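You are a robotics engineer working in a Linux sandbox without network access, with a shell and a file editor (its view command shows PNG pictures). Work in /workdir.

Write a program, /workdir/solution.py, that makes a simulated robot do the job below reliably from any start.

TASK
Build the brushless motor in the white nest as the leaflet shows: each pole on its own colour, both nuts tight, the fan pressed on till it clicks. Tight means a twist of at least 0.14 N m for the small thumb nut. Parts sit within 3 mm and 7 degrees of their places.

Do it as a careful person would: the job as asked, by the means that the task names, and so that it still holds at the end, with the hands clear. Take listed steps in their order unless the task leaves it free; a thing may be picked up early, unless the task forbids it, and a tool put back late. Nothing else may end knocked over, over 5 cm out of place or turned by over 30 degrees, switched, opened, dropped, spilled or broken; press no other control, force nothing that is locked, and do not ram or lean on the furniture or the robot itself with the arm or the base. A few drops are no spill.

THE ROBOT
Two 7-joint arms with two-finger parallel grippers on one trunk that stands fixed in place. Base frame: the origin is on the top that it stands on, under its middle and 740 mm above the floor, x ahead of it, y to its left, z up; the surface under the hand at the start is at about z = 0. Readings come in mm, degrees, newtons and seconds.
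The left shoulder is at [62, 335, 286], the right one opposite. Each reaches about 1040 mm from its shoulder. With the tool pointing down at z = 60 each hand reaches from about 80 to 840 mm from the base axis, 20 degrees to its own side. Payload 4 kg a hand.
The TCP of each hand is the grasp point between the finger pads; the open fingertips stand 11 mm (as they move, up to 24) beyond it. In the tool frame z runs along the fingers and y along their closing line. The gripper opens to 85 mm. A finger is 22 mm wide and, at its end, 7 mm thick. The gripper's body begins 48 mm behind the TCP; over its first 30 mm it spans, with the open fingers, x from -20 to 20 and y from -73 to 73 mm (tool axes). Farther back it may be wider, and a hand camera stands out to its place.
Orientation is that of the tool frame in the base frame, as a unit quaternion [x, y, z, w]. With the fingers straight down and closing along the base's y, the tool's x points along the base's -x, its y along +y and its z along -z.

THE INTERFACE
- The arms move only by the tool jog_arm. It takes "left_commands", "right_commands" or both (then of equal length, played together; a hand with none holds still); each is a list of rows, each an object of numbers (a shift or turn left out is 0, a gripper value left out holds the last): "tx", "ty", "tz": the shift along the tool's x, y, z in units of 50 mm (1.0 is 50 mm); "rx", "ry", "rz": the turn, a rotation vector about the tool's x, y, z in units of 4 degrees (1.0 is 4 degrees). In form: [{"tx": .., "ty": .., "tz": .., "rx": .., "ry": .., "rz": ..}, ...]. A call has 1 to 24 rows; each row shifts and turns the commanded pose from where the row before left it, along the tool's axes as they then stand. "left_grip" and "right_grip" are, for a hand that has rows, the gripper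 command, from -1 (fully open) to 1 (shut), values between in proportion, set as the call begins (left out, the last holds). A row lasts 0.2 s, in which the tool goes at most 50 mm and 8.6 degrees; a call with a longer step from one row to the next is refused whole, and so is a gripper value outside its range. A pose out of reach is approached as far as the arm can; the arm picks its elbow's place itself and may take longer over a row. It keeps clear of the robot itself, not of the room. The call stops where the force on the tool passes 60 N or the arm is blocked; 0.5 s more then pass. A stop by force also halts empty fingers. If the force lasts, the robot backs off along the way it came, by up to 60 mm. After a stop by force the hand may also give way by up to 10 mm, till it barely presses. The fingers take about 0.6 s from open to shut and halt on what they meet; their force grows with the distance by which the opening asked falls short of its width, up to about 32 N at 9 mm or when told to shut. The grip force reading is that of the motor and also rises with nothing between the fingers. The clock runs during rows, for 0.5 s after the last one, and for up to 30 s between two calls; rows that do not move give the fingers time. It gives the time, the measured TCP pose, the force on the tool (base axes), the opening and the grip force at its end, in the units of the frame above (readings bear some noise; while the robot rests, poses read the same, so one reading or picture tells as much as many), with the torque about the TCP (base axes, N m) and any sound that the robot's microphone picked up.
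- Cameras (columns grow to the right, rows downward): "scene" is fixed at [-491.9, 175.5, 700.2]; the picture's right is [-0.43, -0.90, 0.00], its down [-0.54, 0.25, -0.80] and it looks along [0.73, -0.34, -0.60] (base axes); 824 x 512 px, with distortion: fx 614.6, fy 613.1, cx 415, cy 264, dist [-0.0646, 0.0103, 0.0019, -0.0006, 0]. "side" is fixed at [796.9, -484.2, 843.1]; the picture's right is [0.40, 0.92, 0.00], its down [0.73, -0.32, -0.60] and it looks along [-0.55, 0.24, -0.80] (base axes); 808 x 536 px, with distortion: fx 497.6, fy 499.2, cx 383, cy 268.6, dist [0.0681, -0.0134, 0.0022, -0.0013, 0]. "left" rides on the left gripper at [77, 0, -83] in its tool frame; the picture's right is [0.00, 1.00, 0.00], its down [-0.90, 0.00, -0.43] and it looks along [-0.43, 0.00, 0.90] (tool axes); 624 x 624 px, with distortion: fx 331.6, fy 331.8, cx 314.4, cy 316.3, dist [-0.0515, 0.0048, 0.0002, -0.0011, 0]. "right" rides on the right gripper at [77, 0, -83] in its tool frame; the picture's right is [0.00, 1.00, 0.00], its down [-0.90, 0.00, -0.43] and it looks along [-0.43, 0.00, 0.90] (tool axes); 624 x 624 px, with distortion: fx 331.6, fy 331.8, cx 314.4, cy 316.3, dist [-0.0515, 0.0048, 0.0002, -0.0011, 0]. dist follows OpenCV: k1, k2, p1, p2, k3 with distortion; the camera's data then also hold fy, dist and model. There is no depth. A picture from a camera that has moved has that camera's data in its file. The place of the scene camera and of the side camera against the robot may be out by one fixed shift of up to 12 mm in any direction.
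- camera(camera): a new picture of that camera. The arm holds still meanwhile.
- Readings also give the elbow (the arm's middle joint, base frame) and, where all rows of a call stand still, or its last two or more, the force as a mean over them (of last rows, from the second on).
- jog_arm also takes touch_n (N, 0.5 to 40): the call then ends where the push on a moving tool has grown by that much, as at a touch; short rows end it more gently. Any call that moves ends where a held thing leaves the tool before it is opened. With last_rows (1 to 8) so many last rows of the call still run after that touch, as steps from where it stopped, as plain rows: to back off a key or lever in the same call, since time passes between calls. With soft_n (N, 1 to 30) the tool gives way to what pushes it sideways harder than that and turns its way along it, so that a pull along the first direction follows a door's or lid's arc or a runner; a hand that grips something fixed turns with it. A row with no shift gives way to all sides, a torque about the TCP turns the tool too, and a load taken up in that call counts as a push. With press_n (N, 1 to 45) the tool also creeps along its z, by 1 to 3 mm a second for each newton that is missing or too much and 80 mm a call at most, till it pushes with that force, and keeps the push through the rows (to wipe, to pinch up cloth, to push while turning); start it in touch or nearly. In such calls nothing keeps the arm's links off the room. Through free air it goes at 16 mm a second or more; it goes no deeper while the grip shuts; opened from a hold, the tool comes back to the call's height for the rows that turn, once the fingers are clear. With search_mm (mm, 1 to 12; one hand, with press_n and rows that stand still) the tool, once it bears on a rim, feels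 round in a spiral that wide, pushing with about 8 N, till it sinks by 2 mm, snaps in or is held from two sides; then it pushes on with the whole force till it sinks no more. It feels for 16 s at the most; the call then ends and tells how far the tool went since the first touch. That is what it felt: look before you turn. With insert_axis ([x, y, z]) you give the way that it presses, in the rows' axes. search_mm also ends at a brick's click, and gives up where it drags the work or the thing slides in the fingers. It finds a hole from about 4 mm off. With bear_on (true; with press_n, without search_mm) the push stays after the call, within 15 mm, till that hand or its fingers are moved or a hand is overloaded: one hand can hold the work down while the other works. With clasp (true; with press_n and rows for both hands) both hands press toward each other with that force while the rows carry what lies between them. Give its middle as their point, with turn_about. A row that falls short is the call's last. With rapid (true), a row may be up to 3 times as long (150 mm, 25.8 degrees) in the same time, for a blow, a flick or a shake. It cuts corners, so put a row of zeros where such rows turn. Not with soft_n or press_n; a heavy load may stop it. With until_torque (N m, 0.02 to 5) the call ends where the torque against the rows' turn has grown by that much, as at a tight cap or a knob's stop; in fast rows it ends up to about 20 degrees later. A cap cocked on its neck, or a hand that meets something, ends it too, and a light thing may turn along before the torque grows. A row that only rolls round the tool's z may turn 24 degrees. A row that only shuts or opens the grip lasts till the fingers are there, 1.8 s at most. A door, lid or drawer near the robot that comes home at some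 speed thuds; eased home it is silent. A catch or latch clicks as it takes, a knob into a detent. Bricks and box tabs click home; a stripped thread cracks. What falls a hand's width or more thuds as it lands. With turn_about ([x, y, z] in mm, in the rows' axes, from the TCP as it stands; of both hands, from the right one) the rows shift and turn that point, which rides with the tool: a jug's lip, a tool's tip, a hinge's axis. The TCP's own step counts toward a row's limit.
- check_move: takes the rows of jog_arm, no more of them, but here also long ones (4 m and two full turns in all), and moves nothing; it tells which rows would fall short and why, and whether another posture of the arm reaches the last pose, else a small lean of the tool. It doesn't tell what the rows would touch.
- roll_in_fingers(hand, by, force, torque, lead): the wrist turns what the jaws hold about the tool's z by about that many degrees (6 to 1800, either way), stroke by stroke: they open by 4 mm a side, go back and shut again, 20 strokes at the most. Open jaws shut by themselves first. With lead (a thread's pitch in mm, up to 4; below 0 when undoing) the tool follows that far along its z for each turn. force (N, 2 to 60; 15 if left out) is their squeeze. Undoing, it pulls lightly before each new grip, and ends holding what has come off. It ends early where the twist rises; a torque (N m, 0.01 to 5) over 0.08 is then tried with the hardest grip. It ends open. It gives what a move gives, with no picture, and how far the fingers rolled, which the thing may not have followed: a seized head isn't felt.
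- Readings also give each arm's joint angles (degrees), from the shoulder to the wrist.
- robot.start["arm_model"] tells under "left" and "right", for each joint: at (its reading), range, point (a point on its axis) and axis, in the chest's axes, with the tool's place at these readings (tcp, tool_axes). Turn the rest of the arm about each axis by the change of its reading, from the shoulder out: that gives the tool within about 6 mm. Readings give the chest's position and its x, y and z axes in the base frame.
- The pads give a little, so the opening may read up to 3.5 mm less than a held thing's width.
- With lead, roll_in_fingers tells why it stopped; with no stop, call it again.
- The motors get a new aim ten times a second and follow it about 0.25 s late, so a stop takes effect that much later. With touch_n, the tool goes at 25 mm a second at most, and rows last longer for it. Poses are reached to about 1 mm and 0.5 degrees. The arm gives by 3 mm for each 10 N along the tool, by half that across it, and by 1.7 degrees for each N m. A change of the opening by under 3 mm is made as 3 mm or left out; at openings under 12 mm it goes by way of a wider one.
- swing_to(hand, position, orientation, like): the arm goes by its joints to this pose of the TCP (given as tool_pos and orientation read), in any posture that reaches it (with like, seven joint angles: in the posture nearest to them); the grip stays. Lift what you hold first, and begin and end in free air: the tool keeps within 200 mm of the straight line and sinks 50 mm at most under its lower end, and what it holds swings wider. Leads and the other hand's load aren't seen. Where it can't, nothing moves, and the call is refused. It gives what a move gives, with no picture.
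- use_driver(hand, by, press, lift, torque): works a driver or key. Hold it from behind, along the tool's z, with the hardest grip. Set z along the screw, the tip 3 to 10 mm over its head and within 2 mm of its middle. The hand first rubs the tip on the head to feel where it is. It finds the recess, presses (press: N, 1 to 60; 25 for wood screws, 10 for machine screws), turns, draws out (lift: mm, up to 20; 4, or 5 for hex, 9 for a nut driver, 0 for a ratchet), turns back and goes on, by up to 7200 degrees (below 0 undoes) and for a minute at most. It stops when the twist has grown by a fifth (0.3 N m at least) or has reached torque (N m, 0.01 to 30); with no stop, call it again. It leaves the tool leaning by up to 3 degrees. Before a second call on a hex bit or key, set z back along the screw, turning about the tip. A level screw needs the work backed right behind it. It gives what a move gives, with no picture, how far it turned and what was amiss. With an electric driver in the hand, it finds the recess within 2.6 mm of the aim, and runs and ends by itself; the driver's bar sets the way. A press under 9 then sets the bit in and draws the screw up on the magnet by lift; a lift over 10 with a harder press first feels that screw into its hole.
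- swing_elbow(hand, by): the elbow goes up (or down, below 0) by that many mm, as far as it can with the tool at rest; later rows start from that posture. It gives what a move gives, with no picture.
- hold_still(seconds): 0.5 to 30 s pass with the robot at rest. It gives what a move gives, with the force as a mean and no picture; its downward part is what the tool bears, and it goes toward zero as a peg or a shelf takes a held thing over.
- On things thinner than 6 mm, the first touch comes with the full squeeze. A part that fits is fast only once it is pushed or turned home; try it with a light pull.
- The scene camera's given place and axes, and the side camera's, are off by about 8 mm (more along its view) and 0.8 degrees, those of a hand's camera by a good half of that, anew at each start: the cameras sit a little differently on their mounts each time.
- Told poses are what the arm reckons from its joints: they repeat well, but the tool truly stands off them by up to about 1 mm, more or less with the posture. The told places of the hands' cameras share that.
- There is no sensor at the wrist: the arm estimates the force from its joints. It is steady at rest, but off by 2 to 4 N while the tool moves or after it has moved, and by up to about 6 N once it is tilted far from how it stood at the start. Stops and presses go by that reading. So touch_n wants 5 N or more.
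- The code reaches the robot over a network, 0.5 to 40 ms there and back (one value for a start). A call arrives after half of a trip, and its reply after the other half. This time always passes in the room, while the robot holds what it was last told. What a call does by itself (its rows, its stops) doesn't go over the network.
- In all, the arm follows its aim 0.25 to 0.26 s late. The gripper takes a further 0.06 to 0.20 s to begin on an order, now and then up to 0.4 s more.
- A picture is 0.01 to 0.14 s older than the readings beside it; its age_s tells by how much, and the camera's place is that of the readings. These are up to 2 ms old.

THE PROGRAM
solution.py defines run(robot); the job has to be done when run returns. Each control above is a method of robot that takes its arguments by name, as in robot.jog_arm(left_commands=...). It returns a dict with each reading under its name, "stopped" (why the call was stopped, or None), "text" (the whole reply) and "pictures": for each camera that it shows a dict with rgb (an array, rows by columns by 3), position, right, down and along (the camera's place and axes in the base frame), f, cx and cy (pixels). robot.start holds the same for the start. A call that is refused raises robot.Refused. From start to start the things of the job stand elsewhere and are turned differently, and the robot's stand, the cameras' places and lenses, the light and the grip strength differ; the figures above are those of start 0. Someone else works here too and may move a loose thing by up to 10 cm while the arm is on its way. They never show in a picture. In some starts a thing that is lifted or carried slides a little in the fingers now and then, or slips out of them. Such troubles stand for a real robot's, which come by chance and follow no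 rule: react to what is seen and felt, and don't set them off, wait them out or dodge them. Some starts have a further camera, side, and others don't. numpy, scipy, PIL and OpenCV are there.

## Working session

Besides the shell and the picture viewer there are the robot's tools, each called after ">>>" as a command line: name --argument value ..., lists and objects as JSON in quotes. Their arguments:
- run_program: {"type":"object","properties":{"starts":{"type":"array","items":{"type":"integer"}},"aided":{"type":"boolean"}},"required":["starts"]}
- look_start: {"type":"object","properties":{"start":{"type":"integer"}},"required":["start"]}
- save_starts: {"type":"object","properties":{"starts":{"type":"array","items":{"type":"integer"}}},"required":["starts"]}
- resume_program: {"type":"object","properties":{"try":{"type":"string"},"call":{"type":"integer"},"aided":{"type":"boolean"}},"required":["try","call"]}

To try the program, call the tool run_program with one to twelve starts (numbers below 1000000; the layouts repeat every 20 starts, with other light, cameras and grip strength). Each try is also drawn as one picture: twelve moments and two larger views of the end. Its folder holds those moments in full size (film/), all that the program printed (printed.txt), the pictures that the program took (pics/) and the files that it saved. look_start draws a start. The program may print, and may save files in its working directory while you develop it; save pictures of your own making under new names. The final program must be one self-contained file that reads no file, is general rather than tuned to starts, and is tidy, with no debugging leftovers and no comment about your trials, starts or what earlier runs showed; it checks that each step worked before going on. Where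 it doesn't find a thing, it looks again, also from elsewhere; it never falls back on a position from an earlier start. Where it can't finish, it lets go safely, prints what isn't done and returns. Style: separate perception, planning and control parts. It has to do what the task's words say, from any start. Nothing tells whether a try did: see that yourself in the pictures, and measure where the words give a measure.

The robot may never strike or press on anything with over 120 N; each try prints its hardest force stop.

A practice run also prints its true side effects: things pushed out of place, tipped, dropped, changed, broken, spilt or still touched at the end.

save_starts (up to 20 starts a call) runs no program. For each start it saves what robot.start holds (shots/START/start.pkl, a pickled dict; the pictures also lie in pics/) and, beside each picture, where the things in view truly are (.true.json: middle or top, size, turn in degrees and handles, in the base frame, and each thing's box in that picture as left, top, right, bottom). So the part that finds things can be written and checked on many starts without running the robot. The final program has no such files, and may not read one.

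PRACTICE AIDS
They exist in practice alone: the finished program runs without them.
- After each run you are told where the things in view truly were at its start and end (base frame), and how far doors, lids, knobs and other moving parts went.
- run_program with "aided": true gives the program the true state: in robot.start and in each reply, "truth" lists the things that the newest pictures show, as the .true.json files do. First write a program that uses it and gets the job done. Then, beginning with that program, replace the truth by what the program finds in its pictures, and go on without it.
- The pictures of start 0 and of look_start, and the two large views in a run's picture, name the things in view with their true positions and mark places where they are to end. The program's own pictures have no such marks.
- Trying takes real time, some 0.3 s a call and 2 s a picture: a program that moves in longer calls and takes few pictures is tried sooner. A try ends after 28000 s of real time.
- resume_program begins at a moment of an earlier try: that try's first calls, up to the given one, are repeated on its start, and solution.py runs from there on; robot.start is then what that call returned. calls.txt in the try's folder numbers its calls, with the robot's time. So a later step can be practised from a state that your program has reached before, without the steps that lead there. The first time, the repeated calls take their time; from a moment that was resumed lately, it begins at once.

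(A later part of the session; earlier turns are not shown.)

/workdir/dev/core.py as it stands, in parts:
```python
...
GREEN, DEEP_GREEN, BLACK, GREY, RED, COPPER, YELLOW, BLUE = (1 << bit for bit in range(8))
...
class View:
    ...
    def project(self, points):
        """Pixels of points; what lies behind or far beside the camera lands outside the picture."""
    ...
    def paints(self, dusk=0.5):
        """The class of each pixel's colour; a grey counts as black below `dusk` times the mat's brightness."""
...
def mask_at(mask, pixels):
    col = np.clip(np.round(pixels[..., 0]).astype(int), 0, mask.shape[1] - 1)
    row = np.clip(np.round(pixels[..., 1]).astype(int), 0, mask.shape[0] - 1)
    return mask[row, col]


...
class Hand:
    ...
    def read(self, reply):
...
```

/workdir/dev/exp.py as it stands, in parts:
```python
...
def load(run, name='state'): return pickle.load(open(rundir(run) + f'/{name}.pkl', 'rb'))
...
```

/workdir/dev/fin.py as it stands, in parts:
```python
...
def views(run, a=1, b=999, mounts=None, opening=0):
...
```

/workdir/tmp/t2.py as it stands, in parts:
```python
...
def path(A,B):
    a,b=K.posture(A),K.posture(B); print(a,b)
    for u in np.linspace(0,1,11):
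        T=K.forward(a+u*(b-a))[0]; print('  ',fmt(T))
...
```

>>> run_program --starts '[419,416,407,400,402,413]'

```text
start 419: the program ran to its end; ended at 1653 s after 746 calls; force stops 1, the hardest at 60 N; side effects: none; picture: runs/049_start419/film.png
truly, at the start (base frame, mm): front flange middle [427.0, 10.0, 36.0], turned 77.0 degrees; red stator pole middle [193.0, 12.0, 18.0], turned 31.0 degrees; yellow stator pole middle [414.0, -277.0, 18.0], turned 173.0 degrees; blue stator pole middle [392.0, 91.0, 18.0], turned -111.0 degrees; red stator pole middle [136.0, -36.0, 18.0], turned -108.0 degrees; yellow stator pole middle [475.0, 120.0, 18.0], turned 66.0 degrees; blue stator pole middle [226.0, -34.0, 18.0], turned 142.0 degrees; magnet rotor middle [395.0, 175.0, 56.0], turned -90.0 degrees; connection ring middle [459.0, 177.0, 6.0], turned 107.0 degrees; stator housing middle [195.0, 298.0, 24.0], turned -143.0 degrees; rear bearing middle [471.0, 270.0, 4.0], turned -56.0 degrees; rear flange middle [417.0, -342.0, 5.0], turned 8.0 degrees; small thumb nut middle [198.0, -226.0, 7.0], turned -177.0 degrees; small thumb nut middle [449.0, -139.0, 7.0], turned 160.0 degrees; cooling fan middle [242.0, 407.0, 8.0], turned -171.0 degrees; leaflet middle [623.0, 89.0, 133.0], turned -96.0 degrees
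truly, at the end (base frame, mm): front flange middle [300.0, 50.0, 68.0], turned 89.0 degrees; red stator pole middle [309.0, 34.0, 58.0], turned -62.0 degrees; yellow stator pole middle [282.0, 50.0, 58.0], turned 177.0 degrees; blue stator pole middle [291.0, 34.0, 58.0], turned -122.0 degrees; red stator pole middle [291.0, 66.0, 58.0], turned 119.0 degrees; yellow stator pole middle [319.0, 49.0, 58.0], turned -1.0 degrees; blue stator pole middle [309.0, 66.0, 58.0], turned 60.0 degrees; magnet rotor middle [300.0, 50.0, 64.0], turned -123.0 degrees; connection ring middle [300.0, 50.0, 78.0], turned 89.0 degrees; stator housing middle [301.0, 50.0, 64.0], turned 163.0 degrees; rear bearing middle [300.0, 49.0, 90.0], turned -141.0 degrees; rear flange middle [301.0, 50.0, 93.0], turned 89.0 degrees; small thumb nut middle [301.0, 86.0, 104.0], turned 166.0 degrees; small thumb nut middle [300.0, 14.0, 104.0], turned -178.0 degrees; cooling fan middle [300.0, 50.0, 112.0], turned -114.0 degrees
Trouble: the rear flange slipped out of the fingers
Trouble: the rear flange is not where it was
Trouble: the fan did not go home
The motor is built.

start 416: the program ran to its end; ended at 1416 s after 626 calls; force stops 0; side effects: none; picture: runs/049_start416/film.png
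truly, at the start (base frame, mm): front flange middle [276.0, 154.0, 36.0], turned 41.0 degrees; red stator pole middle [117.0, -230.0, 18.0], turned -133.0 degrees; yellow stator pole middle [-60.0, -149.0, 18.0], turned 142.0 degrees; blue stator pole middle [144.0, 132.0, 18.0], turned -156.0 degrees; red stator pole middle [-85.0, 38.0, 18.0], turned 99.0 degrees; yellow stator pole middle [240.0, -133.0, 18.0], turned 153.0 degrees; blue stator pole middle [23.0, -218.0, 18.0], turned 170.0 degrees; magnet rotor middle [332.0, 57.0, 56.0], turned -135.0 degrees; connection ring middle [435.0, 26.0, 6.0], turned -68.0 degrees; stator housing middle [401.0, 245.0, 24.0], turned -111.0 degrees; rear bearing middle [217.0, -47.0, 4.0], turned -90.0 degrees; rear flange middle [-129.0, -244.0, 5.0], turned 150.0 degrees; small thumb nut middle [42.0, 63.0, 7.0], turned 35.0 degrees; small thumb nut middle [108.0, 91.0, 7.0], turned -147.0 degrees; cooling fan middle [375.0, 366.0, 8.0], turned 178.0 degrees; leaflet middle [458.0, -167.0, 133.0], turned -137.0 degrees
truly, at the end (base frame, mm): front flange middle [177.0, 36.0, 68.0], turned 45.0 degrees; red stator pole middle [171.0, 17.0, 58.0], turned -106.0 degrees; yellow stator pole middle [189.0, 23.0, 58.0], turned -45.0 degrees; blue stator pole middle [195.0, 40.0, 58.0], turned 15.0 degrees; red stator pole middle [181.0, 53.0, 58.0], turned 75.0 degrees; yellow stator pole middle [163.0, 49.0, 58.0], turned 134.0 degrees; blue stator pole middle [158.0, 31.0, 58.0], turned -166.0 degrees; magnet rotor middle [177.0, 35.0, 64.0], turned -109.0 degrees; connection ring middle [176.0, 35.0, 78.0], turned -17.0 degrees; stator housing middle [176.0, 36.0, 64.0], turned -152.0 degrees; rear bearing middle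 [177.0, 36.0, 90.0], turned -63.0 degrees; rear flange middle [177.0, 36.0, 93.0], turned 45.0 degrees; small thumb nut middle [151.0, 10.0, 104.0], turned -22.0 degrees; small thumb nut middle [202.0, 61.0, 104.0], turned 175.0 degrees; cooling fan middle [177.0, 35.0, 112.0], turned 31.0 degrees; parts bin middle [124.0, -590.0, 30.0], turned -132.0 degrees
The motor is built.

start 407: the program ran to its end; ended at 1279 s after 596 calls; force stops 0; side effects: none; picture: runs/049_start407/film.png
truly, at the start (base frame, mm): front flange middle [270.0, 153.0, 36.0], turned 12.0 degrees; red stator pole middle [265.0, -379.0, 18.0], turned 10.0 degrees; yellow stator pole middle [380.0, -46.0, 18.0], turned 1.0 degrees; blue stator pole middle [155.0, -57.0, 18.0], turned 174.0 degrees; red stator pole middle [122.0, 74.0, 18.0], turned -165.0 degrees; yellow stator pole middle [441.0, 106.0, 18.0], turned -136.0 degrees; blue stator pole middle [442.0, 65.0, 18.0], turned -68.0 degrees; magnet rotor middle [395.0, 175.0, 56.0], turned -90.0 degrees; connection ring middle [468.0, 266.0, 6.0], turned 118.0 degrees; stator housing middle [338.0, 337.0, 24.0], turned -133.0 degrees; rear bearing middle [210.0, 9.0, 4.0], turned -111.0 degrees; rear flange middle [427.0, -283.0, 5.0], turned -162.0 degrees; small thumb nut middle [225.0, -274.0, 7.0], turned 73.0 degrees; small thumb nut middle [414.0, -147.0, 7.0], turned 143.0 degrees; cooling fan middle [173.0, 310.0, 8.0], turned -156.0 degrees; leaflet middle [608.0, -9.0, 133.0], turned -88.0 degrees
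truly, at the end (base frame, mm): front flange middle [300.0, 50.0, 68.0], turned 91.0 degrees; red stator pole middle [291.0, 67.0, 58.0], turned 120.0 degrees; yellow stator pole middle [319.0, 50.0, 58.0], turned -1.0 degrees; blue stator pole middle [291.0, 34.0, 58.0], turned -119.0 degrees; red stator pole middle [310.0, 34.0, 58.0], turned -60.0 degrees; yellow stator pole middle [282.0, 50.0, 58.0], turned -179.0 degrees; blue stator pole middle [309.0, 67.0, 58.0], turned 61.0 degrees; magnet rotor middle [300.0, 50.0, 64.0], turned -104.0 degrees; connection ring middle [300.0, 50.0, 78.0], turned 90.0 degrees; stator housing middle [300.0, 50.0, 64.0], turned 128.0 degrees; rear bearing middle [300.0, 50.0, 90.0], turned -112.0 degrees; rear flange middle [300.0, 50.0, 93.0], turned -89.0 degrees; small thumb nut middle [300.0, 86.0, 104.0], turned 133.0 degrees; small thumb nut middle [301.0, 14.0, 104.0], turned 93.0 degrees; cooling fan middle [300.0, 50.0, 112.0], turned -172.0 degrees
The motor is built.

start 400: the program ran to its end; ended at 1845 s after 840 calls; force stops 0; side effects: none; picture: runs/049_start400/film.png
truly, at the start (base frame, mm): front flange middle [158.0, -193.0, 36.0], turned -175.0 degrees; red stator pole middle [679.0, -254.0, 18.0], turned 13.0 degrees; yellow stator pole middle [583.0, -247.0, 18.0], turned 154.0 degrees; blue stator pole middle [549.0, -323.0, 22.0], turned -55.0 degrees; red stator pole middle [402.0, -506.0, 18.0], turned 151.0 degrees; yellow stator pole middle [425.0, -233.0, 22.0], turned -70.0 degrees; blue stator pole middle [337.0, -424.0, 18.0], turned 18.0 degrees; magnet rotor middle [297.0, -21.0, 56.0], turned -45.0 degrees; connection ring middle [95.0, 78.0, 6.0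], turned -169.0 degrees; stator housing middle [74.0, 208.0, 24.0], turned -28.0 degrees; rear bearing middle [385.0, -115.0, 4.0], turned -170.0 degrees; rear flange middle [529.0, -182.0, 5.0], turned 175.0 degrees; small thumb nut middle [530.0, -399.0, 7.0], turned 165.0 degrees; small thumb nut middle [226.0, -269.0, 7.0], turned 66.0 degrees; cooling fan middle [72.0, -135.0, 8.0], turned -91.0 degrees; leaflet middle [525.0, 82.0, 133.0], turned -51.0 degrees
truly, at the end (base frame, mm): front flange middle [319.0, -177.0, 68.0], turned 135.0 degrees; red stator pole middle [301.0, -172.0, 58.0], turned 165.0 degrees; yellow stator pole middle [332.0, -164.0, 58.0], turned 46.0 degrees; blue stator pole middle [323.0, -195.0, 58.0], turned -74.0 degrees; red stator pole middle [337.0, -182.0, 58.0], turned -14.0 degrees; yellow stator pole middle [306.0, -190.0, 58.0], turned -136.0 degrees; blue stator pole middle [314.0, -159.0, 58.0], turned 105.0 degrees; magnet rotor middle [319.0, -177.0, 64.0], turned -75.0 degrees; connection ring middle [319.0, -177.0, 78.0], turned 165.0 degrees; stator housing middle [319.0, -177.0, 64.0], turned -106.0 degrees; rear bearing middle [319.0, -177.0, 90.0], turned -166.0 degrees; rear flange middle [319.0, -177.0, 93.0], turned 135.0 degrees; small thumb nut middle [344.0, -203.0, 104.0], turned 178.0 degrees; small thumb nut middle [293.0, -152.0, 104.0], turned 44.0 degrees; cooling fan middle [319.0, -177.0, 112.0], turned -67.0 degrees; parts bin middle [-46.0, 760.0, 30.0], turned -42.0 degrees
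Trouble: the red pole slipped out of the fingers
Trouble: the red pole slipped out of the fingers
Trouble: the red pole slipped out of the fingers
The motor is built.

start 402: the program ran to its end; ended at 1235 s after 563 calls; force stops 0; side effects: none; picture: runs/049_start402/film.png
truly, at the start (base frame, mm): front flange middle [477.0, 319.0, 36.0], turned -78.0 degrees; red stator pole middle [141.0, -343.0, 18.0], turned -30.0 degrees; yellow stator pole middle [334.0, -342.0, 18.0], turned -94.0 degrees; blue stator pole middle [386.0, -36.0, 18.0], turned -52.0 degrees; red stator pole middle [233.0, -44.0, 18.0], turned -80.0 degrees; yellow stator pole middle [423.0, 58.0, 18.0], turned -161.0 degrees; blue stator pole middle [461.0, -113.0, 18.0], turned 39.0 degrees; magnet rotor middle [395.0, 125.0, 56.0], turned -90.0 degrees; connection ring middle [278.0, 288.0, 6.0], turned -51.0 degrees; stator housing middle [210.0, 202.0, 24.0], turned 19.0 degrees; rear bearing middle [455.0, -382.0, 4.0], turned -134.0 degrees; rear flange middle [202.0, -135.0, 5.0], turned -112.0 degrees; small thumb nut middle [282.0, -351.0, 7.0], turned 79.0 degrees; small thumb nut middle [182.0, -253.0, 7.0], turned -38.0 degrees; cooling fan middle [195.0, 39.0, 8.0], turned 143.0 degrees; leaflet middle [596.0, -35.0, 133.0], turned -88.0 degrees
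truly, at the end (base frame, mm): front flange middle [300.0, 0.0, 68.0], turned -89.0 degrees; red stator pole middle [290.0, 15.0, 58.0], turned 122.0 degrees; yellow stator pole middle [319.0, -1.0, 58.0], turned 0.0 degrees; red stator pole middle [310.0, -16.0, 58.0], turned -60.0 degrees; yellow stator pole middle [281.0, -1.0, 58.0], turned -179.0 degrees; blue stator pole middle [309.0, 17.0, 58.0], turned 62.0 degrees; magnet rotor middle [300.0, 0.0, 64.0], turned -72.0 degrees; connection ring middle [301.0, 0.0, 78.0], turned -29.0 degrees; stator housing middle [300.0, 0.0, 64.0], turned -11.0 degrees; rear bearing middle [300.0, 0.0, 90.0], turned -126.0 degrees; rear flange middle [300.0, 0.0, 93.0], turned -89.0 degrees; small thumb nut middle [300.0, 36.0, 104.0], turned 145.0 degrees; small thumb nut middle [300.0, -36.0, 104.0], turned -57.0 degrees; cooling fan middle [300.0, 0.0, 112.0], turned 142.0 degrees
The motor is built.

start 413: the program ran to its end; ended at 1566 s after 670 calls; force stops 0; side effects: none; picture: runs/049_start413/film.png
truly, at the start (base frame, mm): front flange middle [307.0, 49.0, 36.0], turned -148.0 degrees; red stator pole middle [25.0, -260.0, 18.0], turned 22.0 degrees; yellow stator pole middle [107.0, 56.0, 18.0], turned -25.0 degrees; blue stator pole middle [229.0, -114.0, 22.0], turned 110.0 degrees; red stator pole middle [297.0, -52.0, 6.0], turned -76.0 degrees; yellow stator pole middle [139.0, 9.0, 18.0], turned -33.0 degrees; blue stator pole middle [35.0, -155.0, 18.0], turned 142.0 degrees; magnet rotor middle [295.0, 175.0, 56.0], turned -90.0 degrees; connection ring middle [242.0, 261.0, 6.0], turned 104.0 degrees; stator housing middle [335.0, 292.0, 24.0], turned 29.0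 degrees; rear bearing middle [39.0, 81.0, 4.0], turned 41.0 degrees; rear flange middle [354.0, -295.0, 5.0], turned 138.0 degrees; small thumb nut middle [129.0, -171.0, 7.0], turned -36.0 degrees; small thumb nut middle [110.0, -102.0, 7.0], turned 73.0 degrees; cooling fan middle [-25.0, 273.0, 8.0], turned 130.0 degrees; leaflet middle [522.0, -1.0, 133.0], turned -97.0 degrees
truly, at the end (base frame, mm): front flange middle [200.0, 50.0, 68.0], turned -89.0 degrees; red stator pole middle [191.0, 67.0, 58.0], turned 121.0 degrees; yellow stator pole middle [182.0, 50.0, 58.0], turned -180.0 degrees; blue stator pole middle [210.0, 67.0, 58.0], turned 60.0 degrees; red stator pole middle [210.0, 35.0, 58.0], turned -60.0 degrees; yellow stator pole middle [219.0, 51.0, 58.0], turned 0.0 degrees; blue stator pole middle [192.0, 34.0, 58.0], turned -120.0 degrees; magnet rotor middle [201.0, 50.0, 64.0], turned -101.0 degrees; connection ring middle [200.0, 51.0, 78.0], turned 121.0 degrees; stator housing middle [201.0, 51.0, 64.0], turned 90.0 degrees; rear bearing middle [201.0, 51.0, 90.0], turned 37.0 degrees; rear flange middle [201.0, 51.0, 93.0], turned -89.0 degrees; small thumb nut middle [200.0, 86.0, 104.0], turned -66.0 degrees; small thumb nut middle [201.0, 14.0, 104.0], turned 53.0 degrees; cooling fan middle [201.0, 50.0, 112.0], turned -114.0 degrees
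Trouble: the fingers did not close on the fan
The motor is built.
```

```bash
cd /workdir; cmp solution.py tmp/solution_049.py && echo same
ls runs/049_start419; grep -n -i "stop\|force" runs/049_start419/calls.txt | head; cat dev/fin.py
```

```text
same
calls.txt
film
film.png
pics
printed.txt
solution.py
"""offline access to a run of the final-form program (pictures only)"""
import sys, glob, json, os, pickle, time
sys.path.insert(0,'/workdir/dev')
from core import *
import core
def views(run, a=1, b=999, mounts=None, opening=0):
    d='/workdir/runs/'+run
    files=sorted((f for f in glob.glob(d+'/pics/*.json') if not os.path.basename(f).startswith('000')), key=lambda f:int(os.path.basename(f).split('_')[0]))
    ref=pickle.load(open('/workdir/shots/0/start.pkl','rb')) if os.path.exists('/workdir/shots/0/start.pkl') else None
    mounts=mounts or {}; out=[]
    for k,f in enumerate(files,1):
        if a<=k<=b:
            side=f[:-5].split('_')[-1]; pic=json.load(open(f)); pic['rgb']=cv2.imread(f[:-5]+'.png')[...,::-1].copy()
            if side not in mounts: mounts[side]=Mount(Kinematics(ref,side).tool.inv@camera_pose(ref['pictures'][side]))
            m=mounts[side]; v=View(pic,m,camera_pose(pic)@m.told.inv,opening); v.k,v.side,v.file=k,side,f; out.append(v)
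    return out
def shoulders():
    ref=pickle.load(open('/workdir/shots/0/start.pkl','rb')); return [Kinematics(ref,s).shoulder for s in ('left','right')]
```

View /workdir/runs/049_start419/film.png

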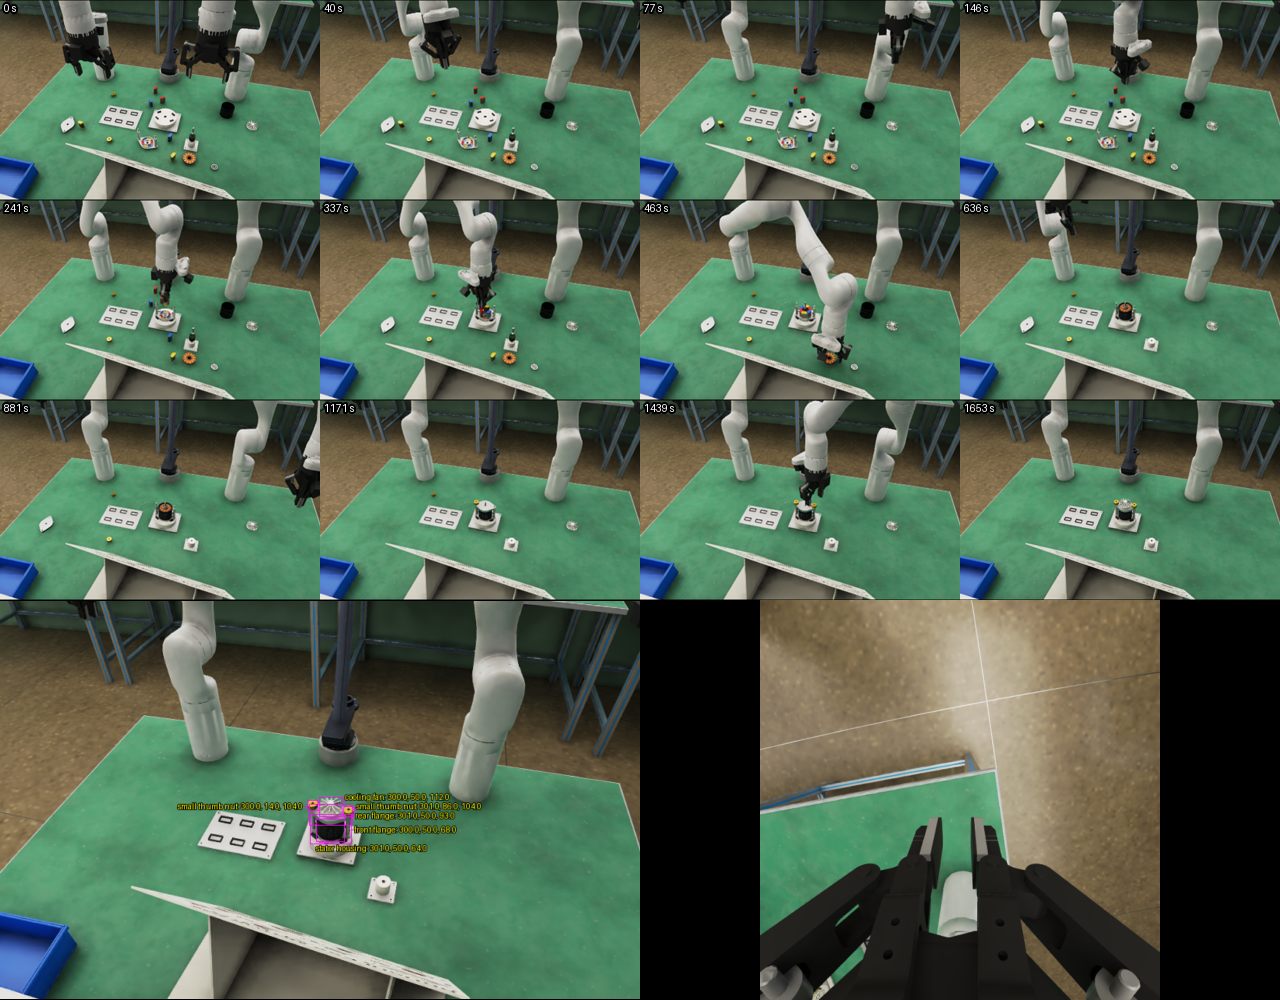

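>>> run_program --starts '[411,404,409,414,417,406]'

```text
start 411: the program ran to its end; ended at 1478 s after 666 calls; force stops 0; side effects: none; picture: runs/050_start411/film.png
truly, at the start (base frame, mm): front flange middle [225.0, 163.0, 36.0], turned 63.0 degrees; red stator pole middle [257.0, -32.0, 6.0], turned 168.0 degrees; yellow stator pole middle [451.0, 206.0, 18.0], turned -18.0 degrees; blue stator pole middle [464.0, 40.0, 18.0], turned -112.0 degrees; red stator pole middle [428.0, -7.0, 18.0], turned 138.0 degrees; yellow stator pole middle [407.0, 48.0, 18.0], turned -35.0 degrees; blue stator pole middle [133.0, 35.0, 18.0], turned -66.0 degrees; magnet rotor middle [395.0, 175.0, 56.0], turned -90.0 degrees; connection ring middle [391.0, 340.0, 6.0], turned -46.0 degrees; stator housing middle [170.0, 333.0, 24.0], turned -79.0 degrees; rear bearing middle [312.0, 182.0, 4.0], turned -61.0 degrees; rear flange middle [437.0, -288.0, 5.0], turned -123.0 degrees; small thumb nut middle [105.0, -208.0, 7.0], turned -100.0 degrees; small thumb nut middle [399.0, -119.0, 7.0], turned 29.0 degrees; cooling fan middle [289.0, 265.0, 8.0], turned 57.0 degrees; leaflet middle [625.0, -49.0, 133.0], turned -90.0 degrees
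truly, at the end (base frame, mm): front flange middle [300.0, 50.0, 68.0], turned 90.0 degrees; red stator pole middle [291.0, 66.0, 58.0], turned 121.0 degrees; yellow stator pole middle [319.0, 51.0, 58.0], turned 1.0 degrees; blue stator pole middle [291.0, 34.0, 58.0], turned -120.0 degrees; red stator pole middle [310.0, 34.0, 58.0], turned -61.0 degrees; yellow stator pole middle [282.0, 50.0, 58.0], turned -179.0 degrees; magnet rotor middle [301.0, 50.0, 64.0], turned -99.0 degrees; connection ring middle [301.0, 50.0, 78.0], turned -55.0 degrees; stator housing middle [300.0, 50.0, 64.0], turned -160.0 degrees; rear bearing middle [300.0, 50.0, 90.0], turned -48.0 degrees; rear flange middle [300.0, 50.0, 93.0], turned -90.0 degrees; small thumb nut middle [300.0, 86.0, 104.0], turned -118.0 degrees; small thumb nut middle [301.0, 14.0, 104.0], turned 47.0 degrees; cooling fan middle [301.0, 50.0, 112.0], turned 15.0 degrees
The motor is built.

start 404: the program ran to its end; ended at 1602 s after 701 calls; force stops 0; side effects: none; picture: runs/050_start404/film.png
truly, at the start (base frame, mm): front flange middle [427.0, 323.0, 36.0], turned -134.0 degrees; red stator pole middle [244.0, -134.0, 6.0], turned 78.0 degrees; yellow stator pole middle [415.0, -16.0, 18.0], turned 139.0 degrees; blue stator pole middle [426.0, -154.0, 18.0], turned 64.0 degrees; red stator pole middle [330.0, -128.0, 22.0], turned -27.0 degrees; yellow stator pole middle [485.0, -186.0, 18.0], turned -63.0 degrees; blue stator pole middle [138.0, 52.0, 18.0], turned -150.0 degrees; magnet rotor middle [395.0, 175.0, 56.0], turned -90.0 degrees; connection ring middle [252.0, 148.0, 6.0], turned -113.0 degrees; stator housing middle [383.0, 450.0, 24.0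], turned 144.0 degrees; rear bearing middle [472.0, 28.0, 4.0], turned 20.0 degrees; rear flange middle [268.0, -312.0, 5.0], turned -45.0 degrees; small thumb nut middle [191.0, 105.0, 7.0], turned 1.0 degrees; small thumb nut middle [177.0, -61.0, 7.0], turned 111.0 degrees; cooling fan middle [128.0, 232.0, 8.0], turned 47.0 degrees; leaflet middle [637.0, 6.0, 133.0], turned -97.0 degrees
truly, at the end (base frame, mm): front flange middle [300.0, 50.0, 68.0], turned 91.0 degrees; red stator pole middle [291.0, 66.0, 58.0], turned 120.0 degrees; yellow stator pole middle [318.0, 51.0, 58.0], turned 1.0 degrees; blue stator pole middle [309.0, 67.0, 58.0], turned 62.0 degrees; red stator pole middle [310.0, 35.0, 58.0], turned -58.0 degrees; yellow stator pole middle [281.0, 50.0, 58.0], turned -179.0 degrees; blue stator pole middle [292.0, 34.0, 58.0], turned -119.0 degrees; magnet rotor middle [300.0, 51.0, 64.0], turned -129.0 degrees; connection ring middle [300.0, 51.0, 78.0], turned -119.0 degrees; stator housing middle [300.0, 51.0, 64.0], turned 16.0 degrees; rear bearing middle [300.0, 50.0, 90.0], turned -7.0 degrees; rear flange middle [300.0, 50.0, 93.0], turned -89.0 degrees; small thumb nut middle [300.0, 86.0, 104.0], turned -37.0 degrees; small thumb nut middle [301.0, 14.0, 104.0], turned 122.0 degrees; cooling fan middle [300.0, 51.0, 112.0], turned 0.0 degrees
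Trouble: the yellow pole slipped out of the fingers
The motor is built.

start 409: the program ran to its end; ended at 1677 s after 721 calls; force stops 0; side effects: none; picture: runs/050_start409/film.png
truly, at the start (base frame, mm): front flange middle [315.0, 349.0, 36.0], turned 18.0 degrees; red stator pole middle [227.0, -133.0, 18.0], turned -91.0 degrees; yellow stator pole middle [368.0, -309.0, 22.0], turned -40.0 degrees; blue stator pole middle [436.0, -49.0, 18.0], turned -49.0 degrees; red stator pole middle [389.0, -110.0, 18.0], turned -38.0 degrees; yellow stator pole middle [179.0, -203.0, 18.0], turned 47.0 degrees; blue stator pole middle [383.0, -52.0, 18.0], turned -159.0 degrees; magnet rotor middle [395.0, 75.0, 56.0], turned -90.0 degrees; connection ring middle [312.0, 215.0, 6.0], turned -99.0 degrees; stator housing middle [163.0, -14.0, 24.0], turned 106.0 degrees; rear bearing middle [246.0, 163.0, 4.0], turned -178.0 degrees; rear flange middle [558.0, -313.0, 5.0], turned -71.0 degrees; small thumb nut middle [199.0, -361.0, 7.0], turned 86.0 degrees; small thumb nut middle [164.0, -270.0, 7.0], turned -76.0 degrees; cooling fan middle [412.0, 300.0, 8.0], turned 68.0 degrees; leaflet middle [610.0, 77.0, 133.0], turned -96.0 degrees
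truly, at the end (base frame, mm): front flange middle [300.0, -50.0, 68.0], turned -90.0 degrees; red stator pole middle [290.0, -34.0, 58.0], turned 120.0 degrees; yellow stator pole middle [281.0, -50.0, 58.0], turned 180.0 degrees; blue stator pole middle [309.0, -34.0, 58.0], turned 60.0 degrees; red stator pole middle [309.0, -67.0, 58.0], turned -60.0 degrees; yellow stator pole middle [318.0, -50.0, 58.0], turned -2.0 degrees; blue stator pole middle [290.0, -67.0, 58.0], turned -120.0 degrees; magnet rotor middle [300.0, -50.0, 64.0], turned 88.0 degrees; connection ring middle [299.0, -51.0, 78.0], turned 93.0 degrees; stator housing middle [300.0, -50.0, 64.0], turned 31.0 degrees; rear bearing middle [300.0, -50.0, 90.0], turned -14.0 degrees; rear flange middle [300.0, -50.0, 93.0], turned -90.0 degrees; small thumb nut middle [300.0, -86.0, 104.0], turned 133.0 degrees; small thumb nut middle [300.0, -14.0, 104.0], turned -93.0 degrees; cooling fan middle [300.0, -50.0, 112.0], turned -30.0 degrees
Trouble: the fingers met something on their way down
Trouble: a bearing is not in its seat
The motor is built.

start 414: the program ran to its end; ended at 1533 s after 682 calls; force stops 0; side effects: none; picture: runs/050_start414/film.png
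truly, at the start (base frame, mm): front flange middle [375.0, 300.0, 36.0], turned -21.0 degrees; red stator pole middle [314.0, -338.0, 18.0], turned 81.0 degrees; yellow stator pole middle [420.0, 32.0, 18.0], turned -75.0 degrees; blue stator pole middle [277.0, -284.0, 18.0], turned 29.0 degrees; red stator pole middle [439.0, -225.0, 18.0], turned -102.0 degrees; yellow stator pole middle [247.0, -109.0, 6.0], turned 5.0 degrees; blue stator pole middle [404.0, -129.0, 18.0], turned -154.0 degrees; magnet rotor middle [395.0, 175.0, 56.0], turned -90.0 degrees; connection ring middle [190.0, 93.0, 6.0], turned -4.0 degrees; stator housing middle [365.0, 456.0, 24.0], turned -3.0 degrees; rear bearing middle [314.0, 181.0, 4.0], turned 28.0 degrees; rear flange middle [188.0, -247.0, 5.0], turned 1.0 degrees; small thumb nut middle [189.0, 8.0, 7.0], turned 4.0 degrees; small thumb nut middle [216.0, -81.0, 7.0], turned 51.0 degrees; cooling fan middle [208.0, 236.0, 8.0], turned 4.0 degrees; leaflet middle [638.0, 73.0, 133.0], turned -77.0 degrees
truly, at the end (base frame, mm): front flange middle [300.0, 50.0, 68.0], turned -90.0 degrees; red stator pole middle [291.0, 66.0, 58.0], turned 119.0 degrees; yellow stator pole middle [281.0, 50.0, 58.0], turned -180.0 degrees; blue stator pole middle [310.0, 66.0, 58.0], turned 60.0 degrees; red stator pole middle [310.0, 34.0, 58.0], turned -60.0 degrees; yellow stator pole middle [319.0, 50.0, 58.0], turned -1.0 degrees; blue stator pole middle [291.0, 34.0, 58.0], turned -122.0 degrees; magnet rotor middle [300.0, 49.0, 64.0], turned -138.0 degrees; connection ring middle [300.0, 50.0, 78.0], turned -30.0 degrees; stator housing middle [300.0, 50.0, 64.0], turned -136.0 degrees; rear bearing middle [300.0,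 49.0, 90.0], turned 29.0 degrees; rear flange middle [300.0, 49.0, 93.0], turned 90.0 degrees; small thumb nut middle [300.0, 86.0, 104.0], turned -16.0 degrees; small thumb nut middle [300.0, 14.0, 104.0], turned 45.0 degrees; cooling fan middle [300.0, 49.0, 112.0], turned 15.0 degrees
Trouble: the blue pole slipped out of the fingers
The motor is built.

start 417: the program ran to its end; ended at 1607 s after 693 calls; force stops 0; side effects: none; picture: runs/050_start417/film.png
truly, at the start (base frame, mm): front flange middle [392.0, 106.0, 36.0], turned -49.0 degrees; red stator pole middle [94.0, -77.0, 18.0], turned -101.0 degrees; yellow stator pole middle [422.0, -169.0, 18.0], turned -98.0 degrees; blue stator pole middle [381.0, 28.0, 18.0], turned 174.0 degrees; red stator pole middle [160.0, 146.0, 18.0], turned -115.0 degrees; yellow stator pole middle [285.0, 16.0, 6.0], turned 37.0 degrees; blue stator pole middle [196.0, -300.0, 18.0], turned 77.0 degrees; magnet rotor middle [345.0, 225.0, 56.0], turned -90.0 degrees; connection ring middle [273.0, 500.0, 6.0], turned -117.0 degrees; stator housing middle [272.0, 289.0, 24.0], turned 0.0 degrees; rear bearing middle [216.0, -237.0, 4.0], turned 124.0 degrees; rear flange middle [385.0, -85.0, 5.0], turned -90.0 degrees; small thumb nut middle [406.0, -252.0, 7.0], turned 128.0 degrees; small thumb nut middle [105.0, -172.0, 7.0], turned 48.0 degrees; cooling fan middle [386.0, 329.0, 8.0], turned -161.0 degrees; leaflet middle [575.0, 147.0, 133.0], turned -96.0 degrees
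truly, at the end (base frame, mm): front flange middle [250.0, 100.0, 68.0], turned -90.0 degrees; red stator pole middle [260.0, 84.0, 58.0], turned -59.0 degrees; yellow stator pole middle [232.0, 100.0, 58.0], turned -180.0 degrees; blue stator pole middle [242.0, 83.0, 58.0], turned -120.0 degrees; red stator pole middle [242.0, 116.0, 58.0], turned 120.0 degrees; yellow stator pole middle [269.0, 100.0, 58.0], turned 0.0 degrees; blue stator pole middle [260.0, 116.0, 58.0], turned 60.0 degrees; magnet rotor middle [251.0, 100.0, 64.0], turned -70.0 degrees; connection ring middle [251.0, 99.0, 78.0], turned 90.0 degrees; stator housing middle [251.0, 100.0, 64.0], turned 28.0 degrees; rear bearing middle [251.0, 100.0, 90.0], turned 113.0 degrees; rear flange middle [251.0, 99.0, 93.0], turned -90.0 degrees; small thumb nut middle [250.0, 136.0, 104.0], turned 42.0 degrees; small thumb nut middle [251.0, 64.0, 104.0], turned 95.0 degrees; cooling fan middle [251.0, 100.0, 112.0], turned 98.0 degrees
Trouble: the red pole slipped out of the fingers
The motor is built.

start 406: the program ran to its end; ended at 1225 s after 531 calls; force stops 0; side effects: none; picture: runs/050_start406/film.png
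truly, at the start (base frame, mm): front flange middle [295.0, 221.0, 36.0], turned -85.0 degrees; red stator pole middle [398.0, -255.0, 18.0], turned -56.0 degrees; yellow stator pole middle [400.0, -12.0, 18.0], turned 109.0 degrees; blue stator pole middle [270.0, -23.0, 18.0], turned -172.0 degrees; red stator pole middle [309.0, -72.0, 22.0], turned -118.0 degrees; yellow stator pole middle [505.0, -277.0, 18.0], turned 121.0 degrees; blue stator pole middle [175.0, -141.0, 18.0], turned 180.0 degrees; magnet rotor middle [395.0, 175.0, 56.0], turned -90.0 degrees; connection ring middle [167.0, 91.0, 6.0], turned -87.0 degrees; stator housing middle [415.0, 267.0, 24.0], turned 111.0 degrees; rear bearing middle [233.0, -133.0, 4.0], turned -115.0 degrees; rear flange middle [188.0, -51.0, 5.0], turned 59.0 degrees; small thumb nut middle [429.0, -314.0, 7.0], turned 25.0 degrees; small thumb nut middle [289.0, -275.0, 7.0], turned 132.0 degrees; cooling fan middle [383.0, 402.0, 8.0], turned 87.0 degrees; leaflet middle [648.0, 59.0, 133.0], turned -82.0 degrees
truly, at the end (base frame, mm): front flange middle [300.0, 50.0, 68.0], turned -89.0 degrees; red stator pole middle [309.0, 34.0, 58.0], turned -60.0 degrees; yellow stator pole middle [281.0, 50.0, 58.0], turned 180.0 degrees; blue stator pole middle [309.0, 66.0, 58.0], turned 60.0 degrees; red stator pole middle [291.0, 66.0, 58.0], turned 120.0 degrees; yellow stator pole middle [318.0, 50.0, 58.0], turned 1.0 degrees; blue stator pole middle [291.0, 34.0, 58.0], turned -119.0 degrees; magnet rotor middle [300.0, 50.0, 64.0], turned -135.0 degrees; connection ring middle [300.0, 50.0, 78.0], turned -92.0 degrees; stator housing middle [300.0, 50.0, 64.0], turned 107.0 degrees; rear bearing middle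 [300.0, 50.0, 90.0], turned -103.0 degrees; rear flange middle [300.0, 50.0, 93.0], turned 90.0 degrees; small thumb nut middle [300.0, 86.0, 104.0], turned 17.0 degrees; small thumb nut middle [301.0, 14.0, 104.0], turned 84.0 degrees; cooling fan middle [300.0, 50.0, 112.0], turned 75.0 degrees
The motor is built.
```

```bash
cd /workdir; cmp solution.py tmp/solution_049.py && echo same
head -3 runs/049_start419/calls.txt | cut -c1-300; for d in runs/049_* runs/050_*; do echo "$d rolls $(grep -c roll_in $d/calls.txt) $(cat $d/printed.txt | tr '\n' '|')"; done; tail -n 125 runs/049_start419/calls.txt | head -50 | cut -c1-200
```

```text
same
1 1.0 s jog_arm
2 1.7 s jog_arm
3 2.4 s jog_arm
runs/049_start400 rolls 12 Trouble: the red pole slipped out of the fingers|Trouble: the red pole slipped out of the fingers|Trouble: the red pole slipped out of the fingers|The motor is built.|
runs/049_start402 rolls 12 The motor is built.|
runs/049_start407 rolls 12 The motor is built.|
runs/049_start413 rolls 12 Trouble: the fingers did not close on the fan|The motor is built.|
runs/049_start416 rolls 12 The motor is built.|
runs/049_start419 rolls 12 Trouble: the rear flange slipped out of the fingers|Trouble: the rear flange is not where it was|Trouble: the fan did not go home|The motor is built.|
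runs/050_start404 rolls 12 Trouble: the yellow pole slipped out of the fingers|The motor is built.|
runs/050_start406 rolls 12 The motor is built.|
runs/050_start409 rolls 12 Trouble: the fingers met something on their way down|Trouble: a bearing is not in its seat|The motor is built.|
runs/050_start411 rolls 12 The motor is built.|
runs/050_start414 rolls 12 Trouble: the blue pole slipped out of the fingers|The motor is built.|
runs/050_start417 rolls 12 Trouble: the red pole slipped out of the fingers|The motor is built.|
622 1452.5 s swing_to
623 1452.5 s camera
624 1453.2 s jog_arm
625 1453.9 s jog_arm
626 1454.6 s jog_arm
627 1457.0 s jog_arm
628 1457.8 s jog_arm
629 1458.7 s jog_arm
630 1459.6 s jog_arm
631 1464.6 s jog_arm
632 1466.8 s swing_to
633 1466.8 s camera
634 1467.6 s jog_arm
635 1469.8 s jog_arm
636 1470.5 s jog_arm
637 1471.2 s jog_arm
638 1472.0 s jog_arm
639 1472.9 s jog_arm
640 1472.9 s camera
641 1474.2 s jog_arm
642 1478.0 s swing_to
643 1478.9 s jog_arm
644 1478.9 s camera
645 1479.7 s jog_arm
646 1480.4 s jog_arm
647 1481.1 s jog_arm
648 1483.8 s jog_arm
649 1484.6 s jog_arm
650 1485.5 s jog_arm
651 1486.6 s jog_arm
652 1488.1 s jog_arm
653 1488.8 s jog_arm
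654 1489.5 s jog_arm
655 1490.3 s jog_arm
656 1492.8 s jog_arm
657 1493.5 s jog_arm
658 1494.4 s jog_arm
659 1495.5 s jog_arm
660 1496.4 s jog_arm
661 1497.3 s jog_arm
662 1500.6 s swing_to
663 1500.6 s camera
664 1505.5 s swing_to
665 1505.5 s camera
666 1514.1 s swing_to
667 1514.2 s camera
668 1515.4 s jog_arm
669 1523.2 s swing_to
670 1523.2 s camera
671 1526.6 s swing_to
```

View /workdir/runs/050_start409/film.png

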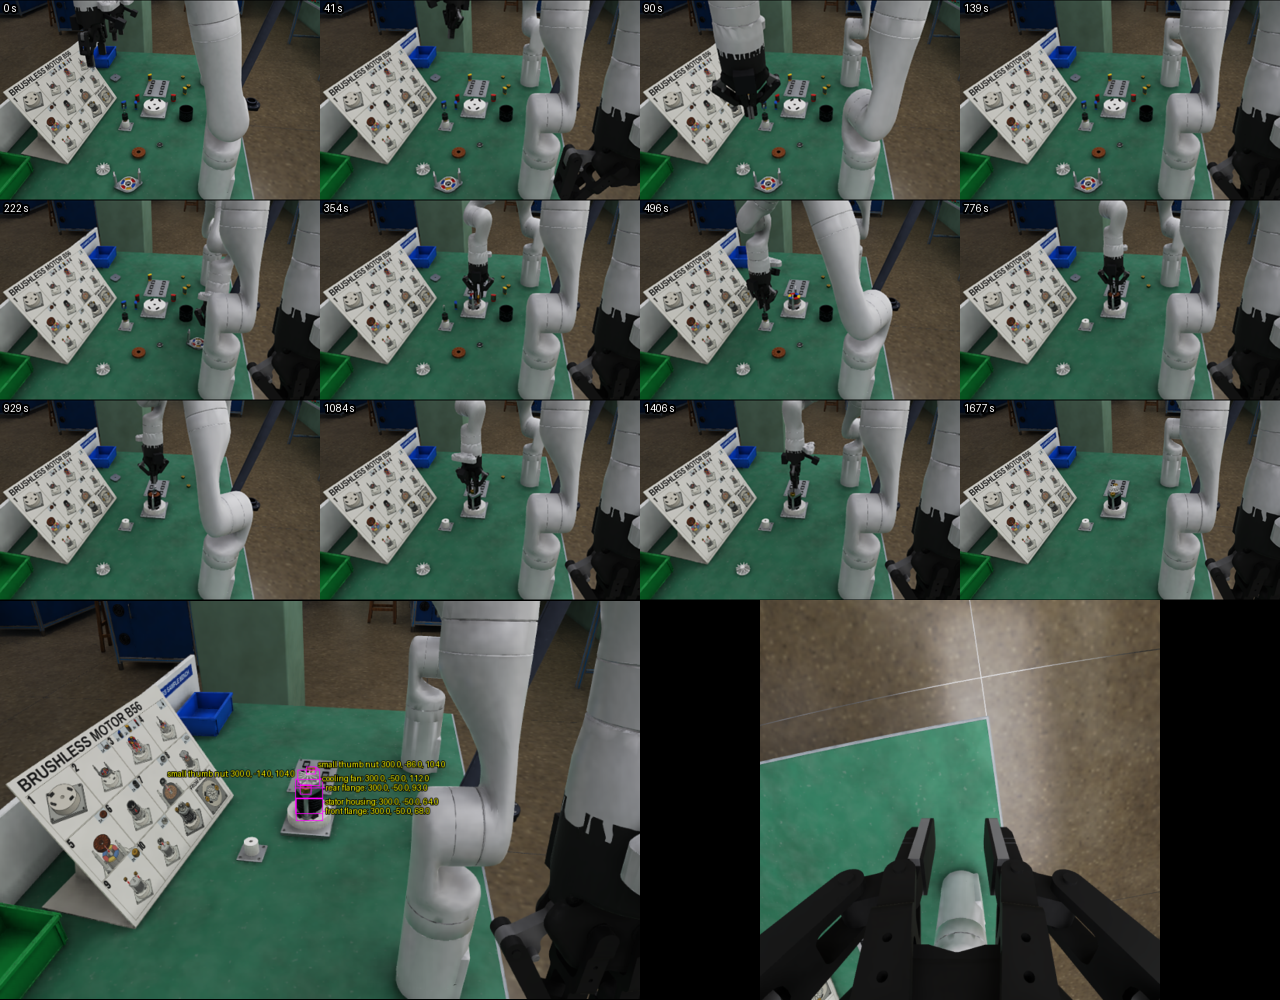

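```bash
cd /workdir; cat > tmp/z5.py <<'EOF'
import sys; sys.path.insert(0,'/workdir/dev')
from fin import *
nests={'049_start419':(300,50),'049_start416':(177,36),'049_start407':(300,50),'049_start400':(319,-177),'049_start402':(300,0),'049_start413':(200,50),
'050_start411':(300,50),'050_start404':(300,50),'050_start409':(300,-50),'050_start414':(300,50),'050_start417':(250,100),'050_start406':(300,50)}
tiles=[]
for run,(x,y) in nests.items():
    d='/workdir/runs/'+run
    files=sorted((f for f in glob.glob(d+'/pics/*.json') if not os.path.basename(f).startswith('000')), key=lambda f:int(os.path.basename(f).split('_')[0]))
    best=(0,None,None)
    for k,f in enumerate(files,1):
        p=json.load(open(f))['position']
        if np.hypot(p[0]-x,p[1]-y)>115 or p[2]>260: continue
        v=views(run,k,k)[0]
        px=v.project(np.array([[x+19*np.cos(a),y+19*np.sin(a),76] for a in np.radians(np.arange(0,360,5))]))
        s=np.mean(mask_at(v.paints(),px)&(RED|YELLOW|BLUE)>0)
        if s>=best[0]: best=(s,v,k)
    s,v,k=best; c=v.project(np.array([[x,y,70.]]))[0].astype(int)
    im=cv2.imread(v.file[:-5]+'.png'); im=cv2.copyMakeBorder(im,120,120,120,120,0)[c[1]:c[1]+240,c[0]:c[0]+240]
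    im=cv2.resize(im,(300,300)); cv2.putText(im,f'{run[-3:]} #{k}',(4,18),0,.6,(255,255,255),2); tiles.append(im)
cv2.imwrite('/workdir/tmp/poles12.png',np.vstack([np.hstack(tiles[i:i+4]) for i in (0,4,8)]))
EOF
timeout 400 python3 tmp/z5.py; for r in 049_start419 049_start413 050_start409; do ls runs/$r/pics/*.png | wc -l; done
```

```text
158
121
143Traceback (most recent call last):
  File "/workdir/tmp/z5.py", line 19, in <module>
    im=cv2.resize(im,(300,300)); cv2.putText(im,f'{run[-3:]} #{k}',(4,18),0,.6,(255,255,255),2); tiles.append(im)
cv2.error: OpenCV(4.12.0) /io/opencv/modules/imgproc/src/resize.cpp:4208: error: (-215:Assertion failed) !ssize.empty() in function 'resize'
```

View /workdir/tmp/poles12.png

```text
The path /workdir/tmp/poles12.png does not exist. Please provide a valid path.
```

```bash
cd /workdir; python3 - <<'EOF'
s=open('tmp/z5.py').read()
s=s.replace("        if s>=best[0]: best=(s,v,k)","        if px.min()>0 and px.max()<620 and s>best[0]+0.01: best=(s,v,k)")
s=s.replace("s=np.mean(mask_at(v.paints(),px)&(RED|YELLOW|BLUE)>0)","m=mask_at(v.paints(),px); s=min(np.mean(m==c) for c in (RED,YELLOW,BLUE))")
open('tmp/z5.py','w').write(s)
EOF
timeout 400 python3 tmp/z5.py; ls -la tmp/poles12.png
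```

```text
-rw-r--r-- 1 agent agent 1557858 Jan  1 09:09 tmp/poles12.png
```

View /workdir/tmp/poles12.png

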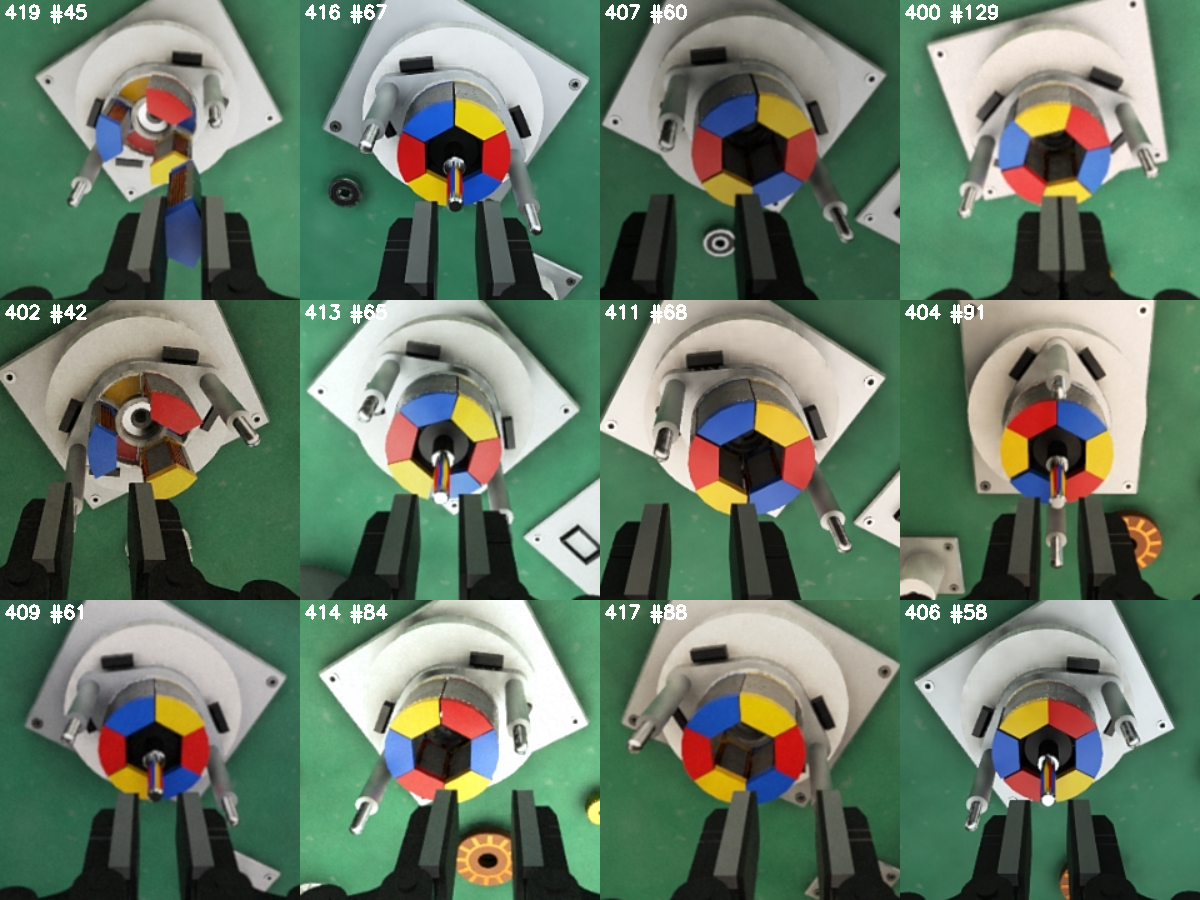

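```bash
cd /workdir; cat > tmp/z6.py <<'EOF'
import glob,os,cv2,numpy as np,json
def files(run): return sorted((f for f in glob.glob(f'/workdir/runs/{run}/pics/*.png') if not os.path.basename(f).startswith('000')), key=lambda f:int(os.path.basename(f).split('_')[0]))
def calls(run): return [l.split() for l in open(f'/workdir/runs/{run}/calls.txt')]
def tile(run,k):
    im=cv2.imread(files(run)[k-1])[40:440,112:512]; im=cv2.resize(im,(250,250)); cv2.putText(im,f'{run[-3:]} #{k}',(4,18),0,.6,(255,255,255),2); return im
def survey_starts(run):
    c=calls(run); cams=[i for i,l in enumerate(c) if l[-1]=='camera']; out=[]
    P=[json.load(open(f[:-4]+'.json'))['position'][2] for f in files(run)]
    for k in range(1,len(P)-3):
        if all(z>300 for z in P[k:k+4]) and P[k-1]<=300: out.append((k+1,c[cams[k]][1]))
    return out
for r in ('049_start419','049_start413','050_start409'): print(r,len(files(r)),survey_starts(r))
import sys
rows=eval(sys.argv[1]) if len(sys.argv)>1 else []
if rows: cv2.imwrite('/workdir/tmp/tr.png',np.vstack([np.hstack([tile(r,k) for k in ks]) for r,ks in rows]))
EOF
python3 tmp/z6.py
```

```text
049_start419 154 [(79, '632.2'), (99, '777.4'), (136, '1526.6')]
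049_start413 117 [(96, '1383.7')]
050_start409 139 [(71, '598.1'), (101, '831.7')]
```

```bash
cd /workdir; python3 tmp/z6.py "[('049_start402',[48,49,50,51,52]),('049_start419',[131,132,133,152,154]),('049_start413',[90,91,92,112,117]),('050_start409',[65,66,67,87,88]),('050_start409',[96,97,98,117,118])]" >/dev/null; ls runs/049_start419/film | tr '\n' ' '
```

```text
00_0s.png 01_40s.png 02_77s.png 03_146s.png 04_241s.png 05_337s.png 06_463s.png 07_636s.png 08_881s.png 09_1171s.png 10_1439s.png 11_1653s.png 
```

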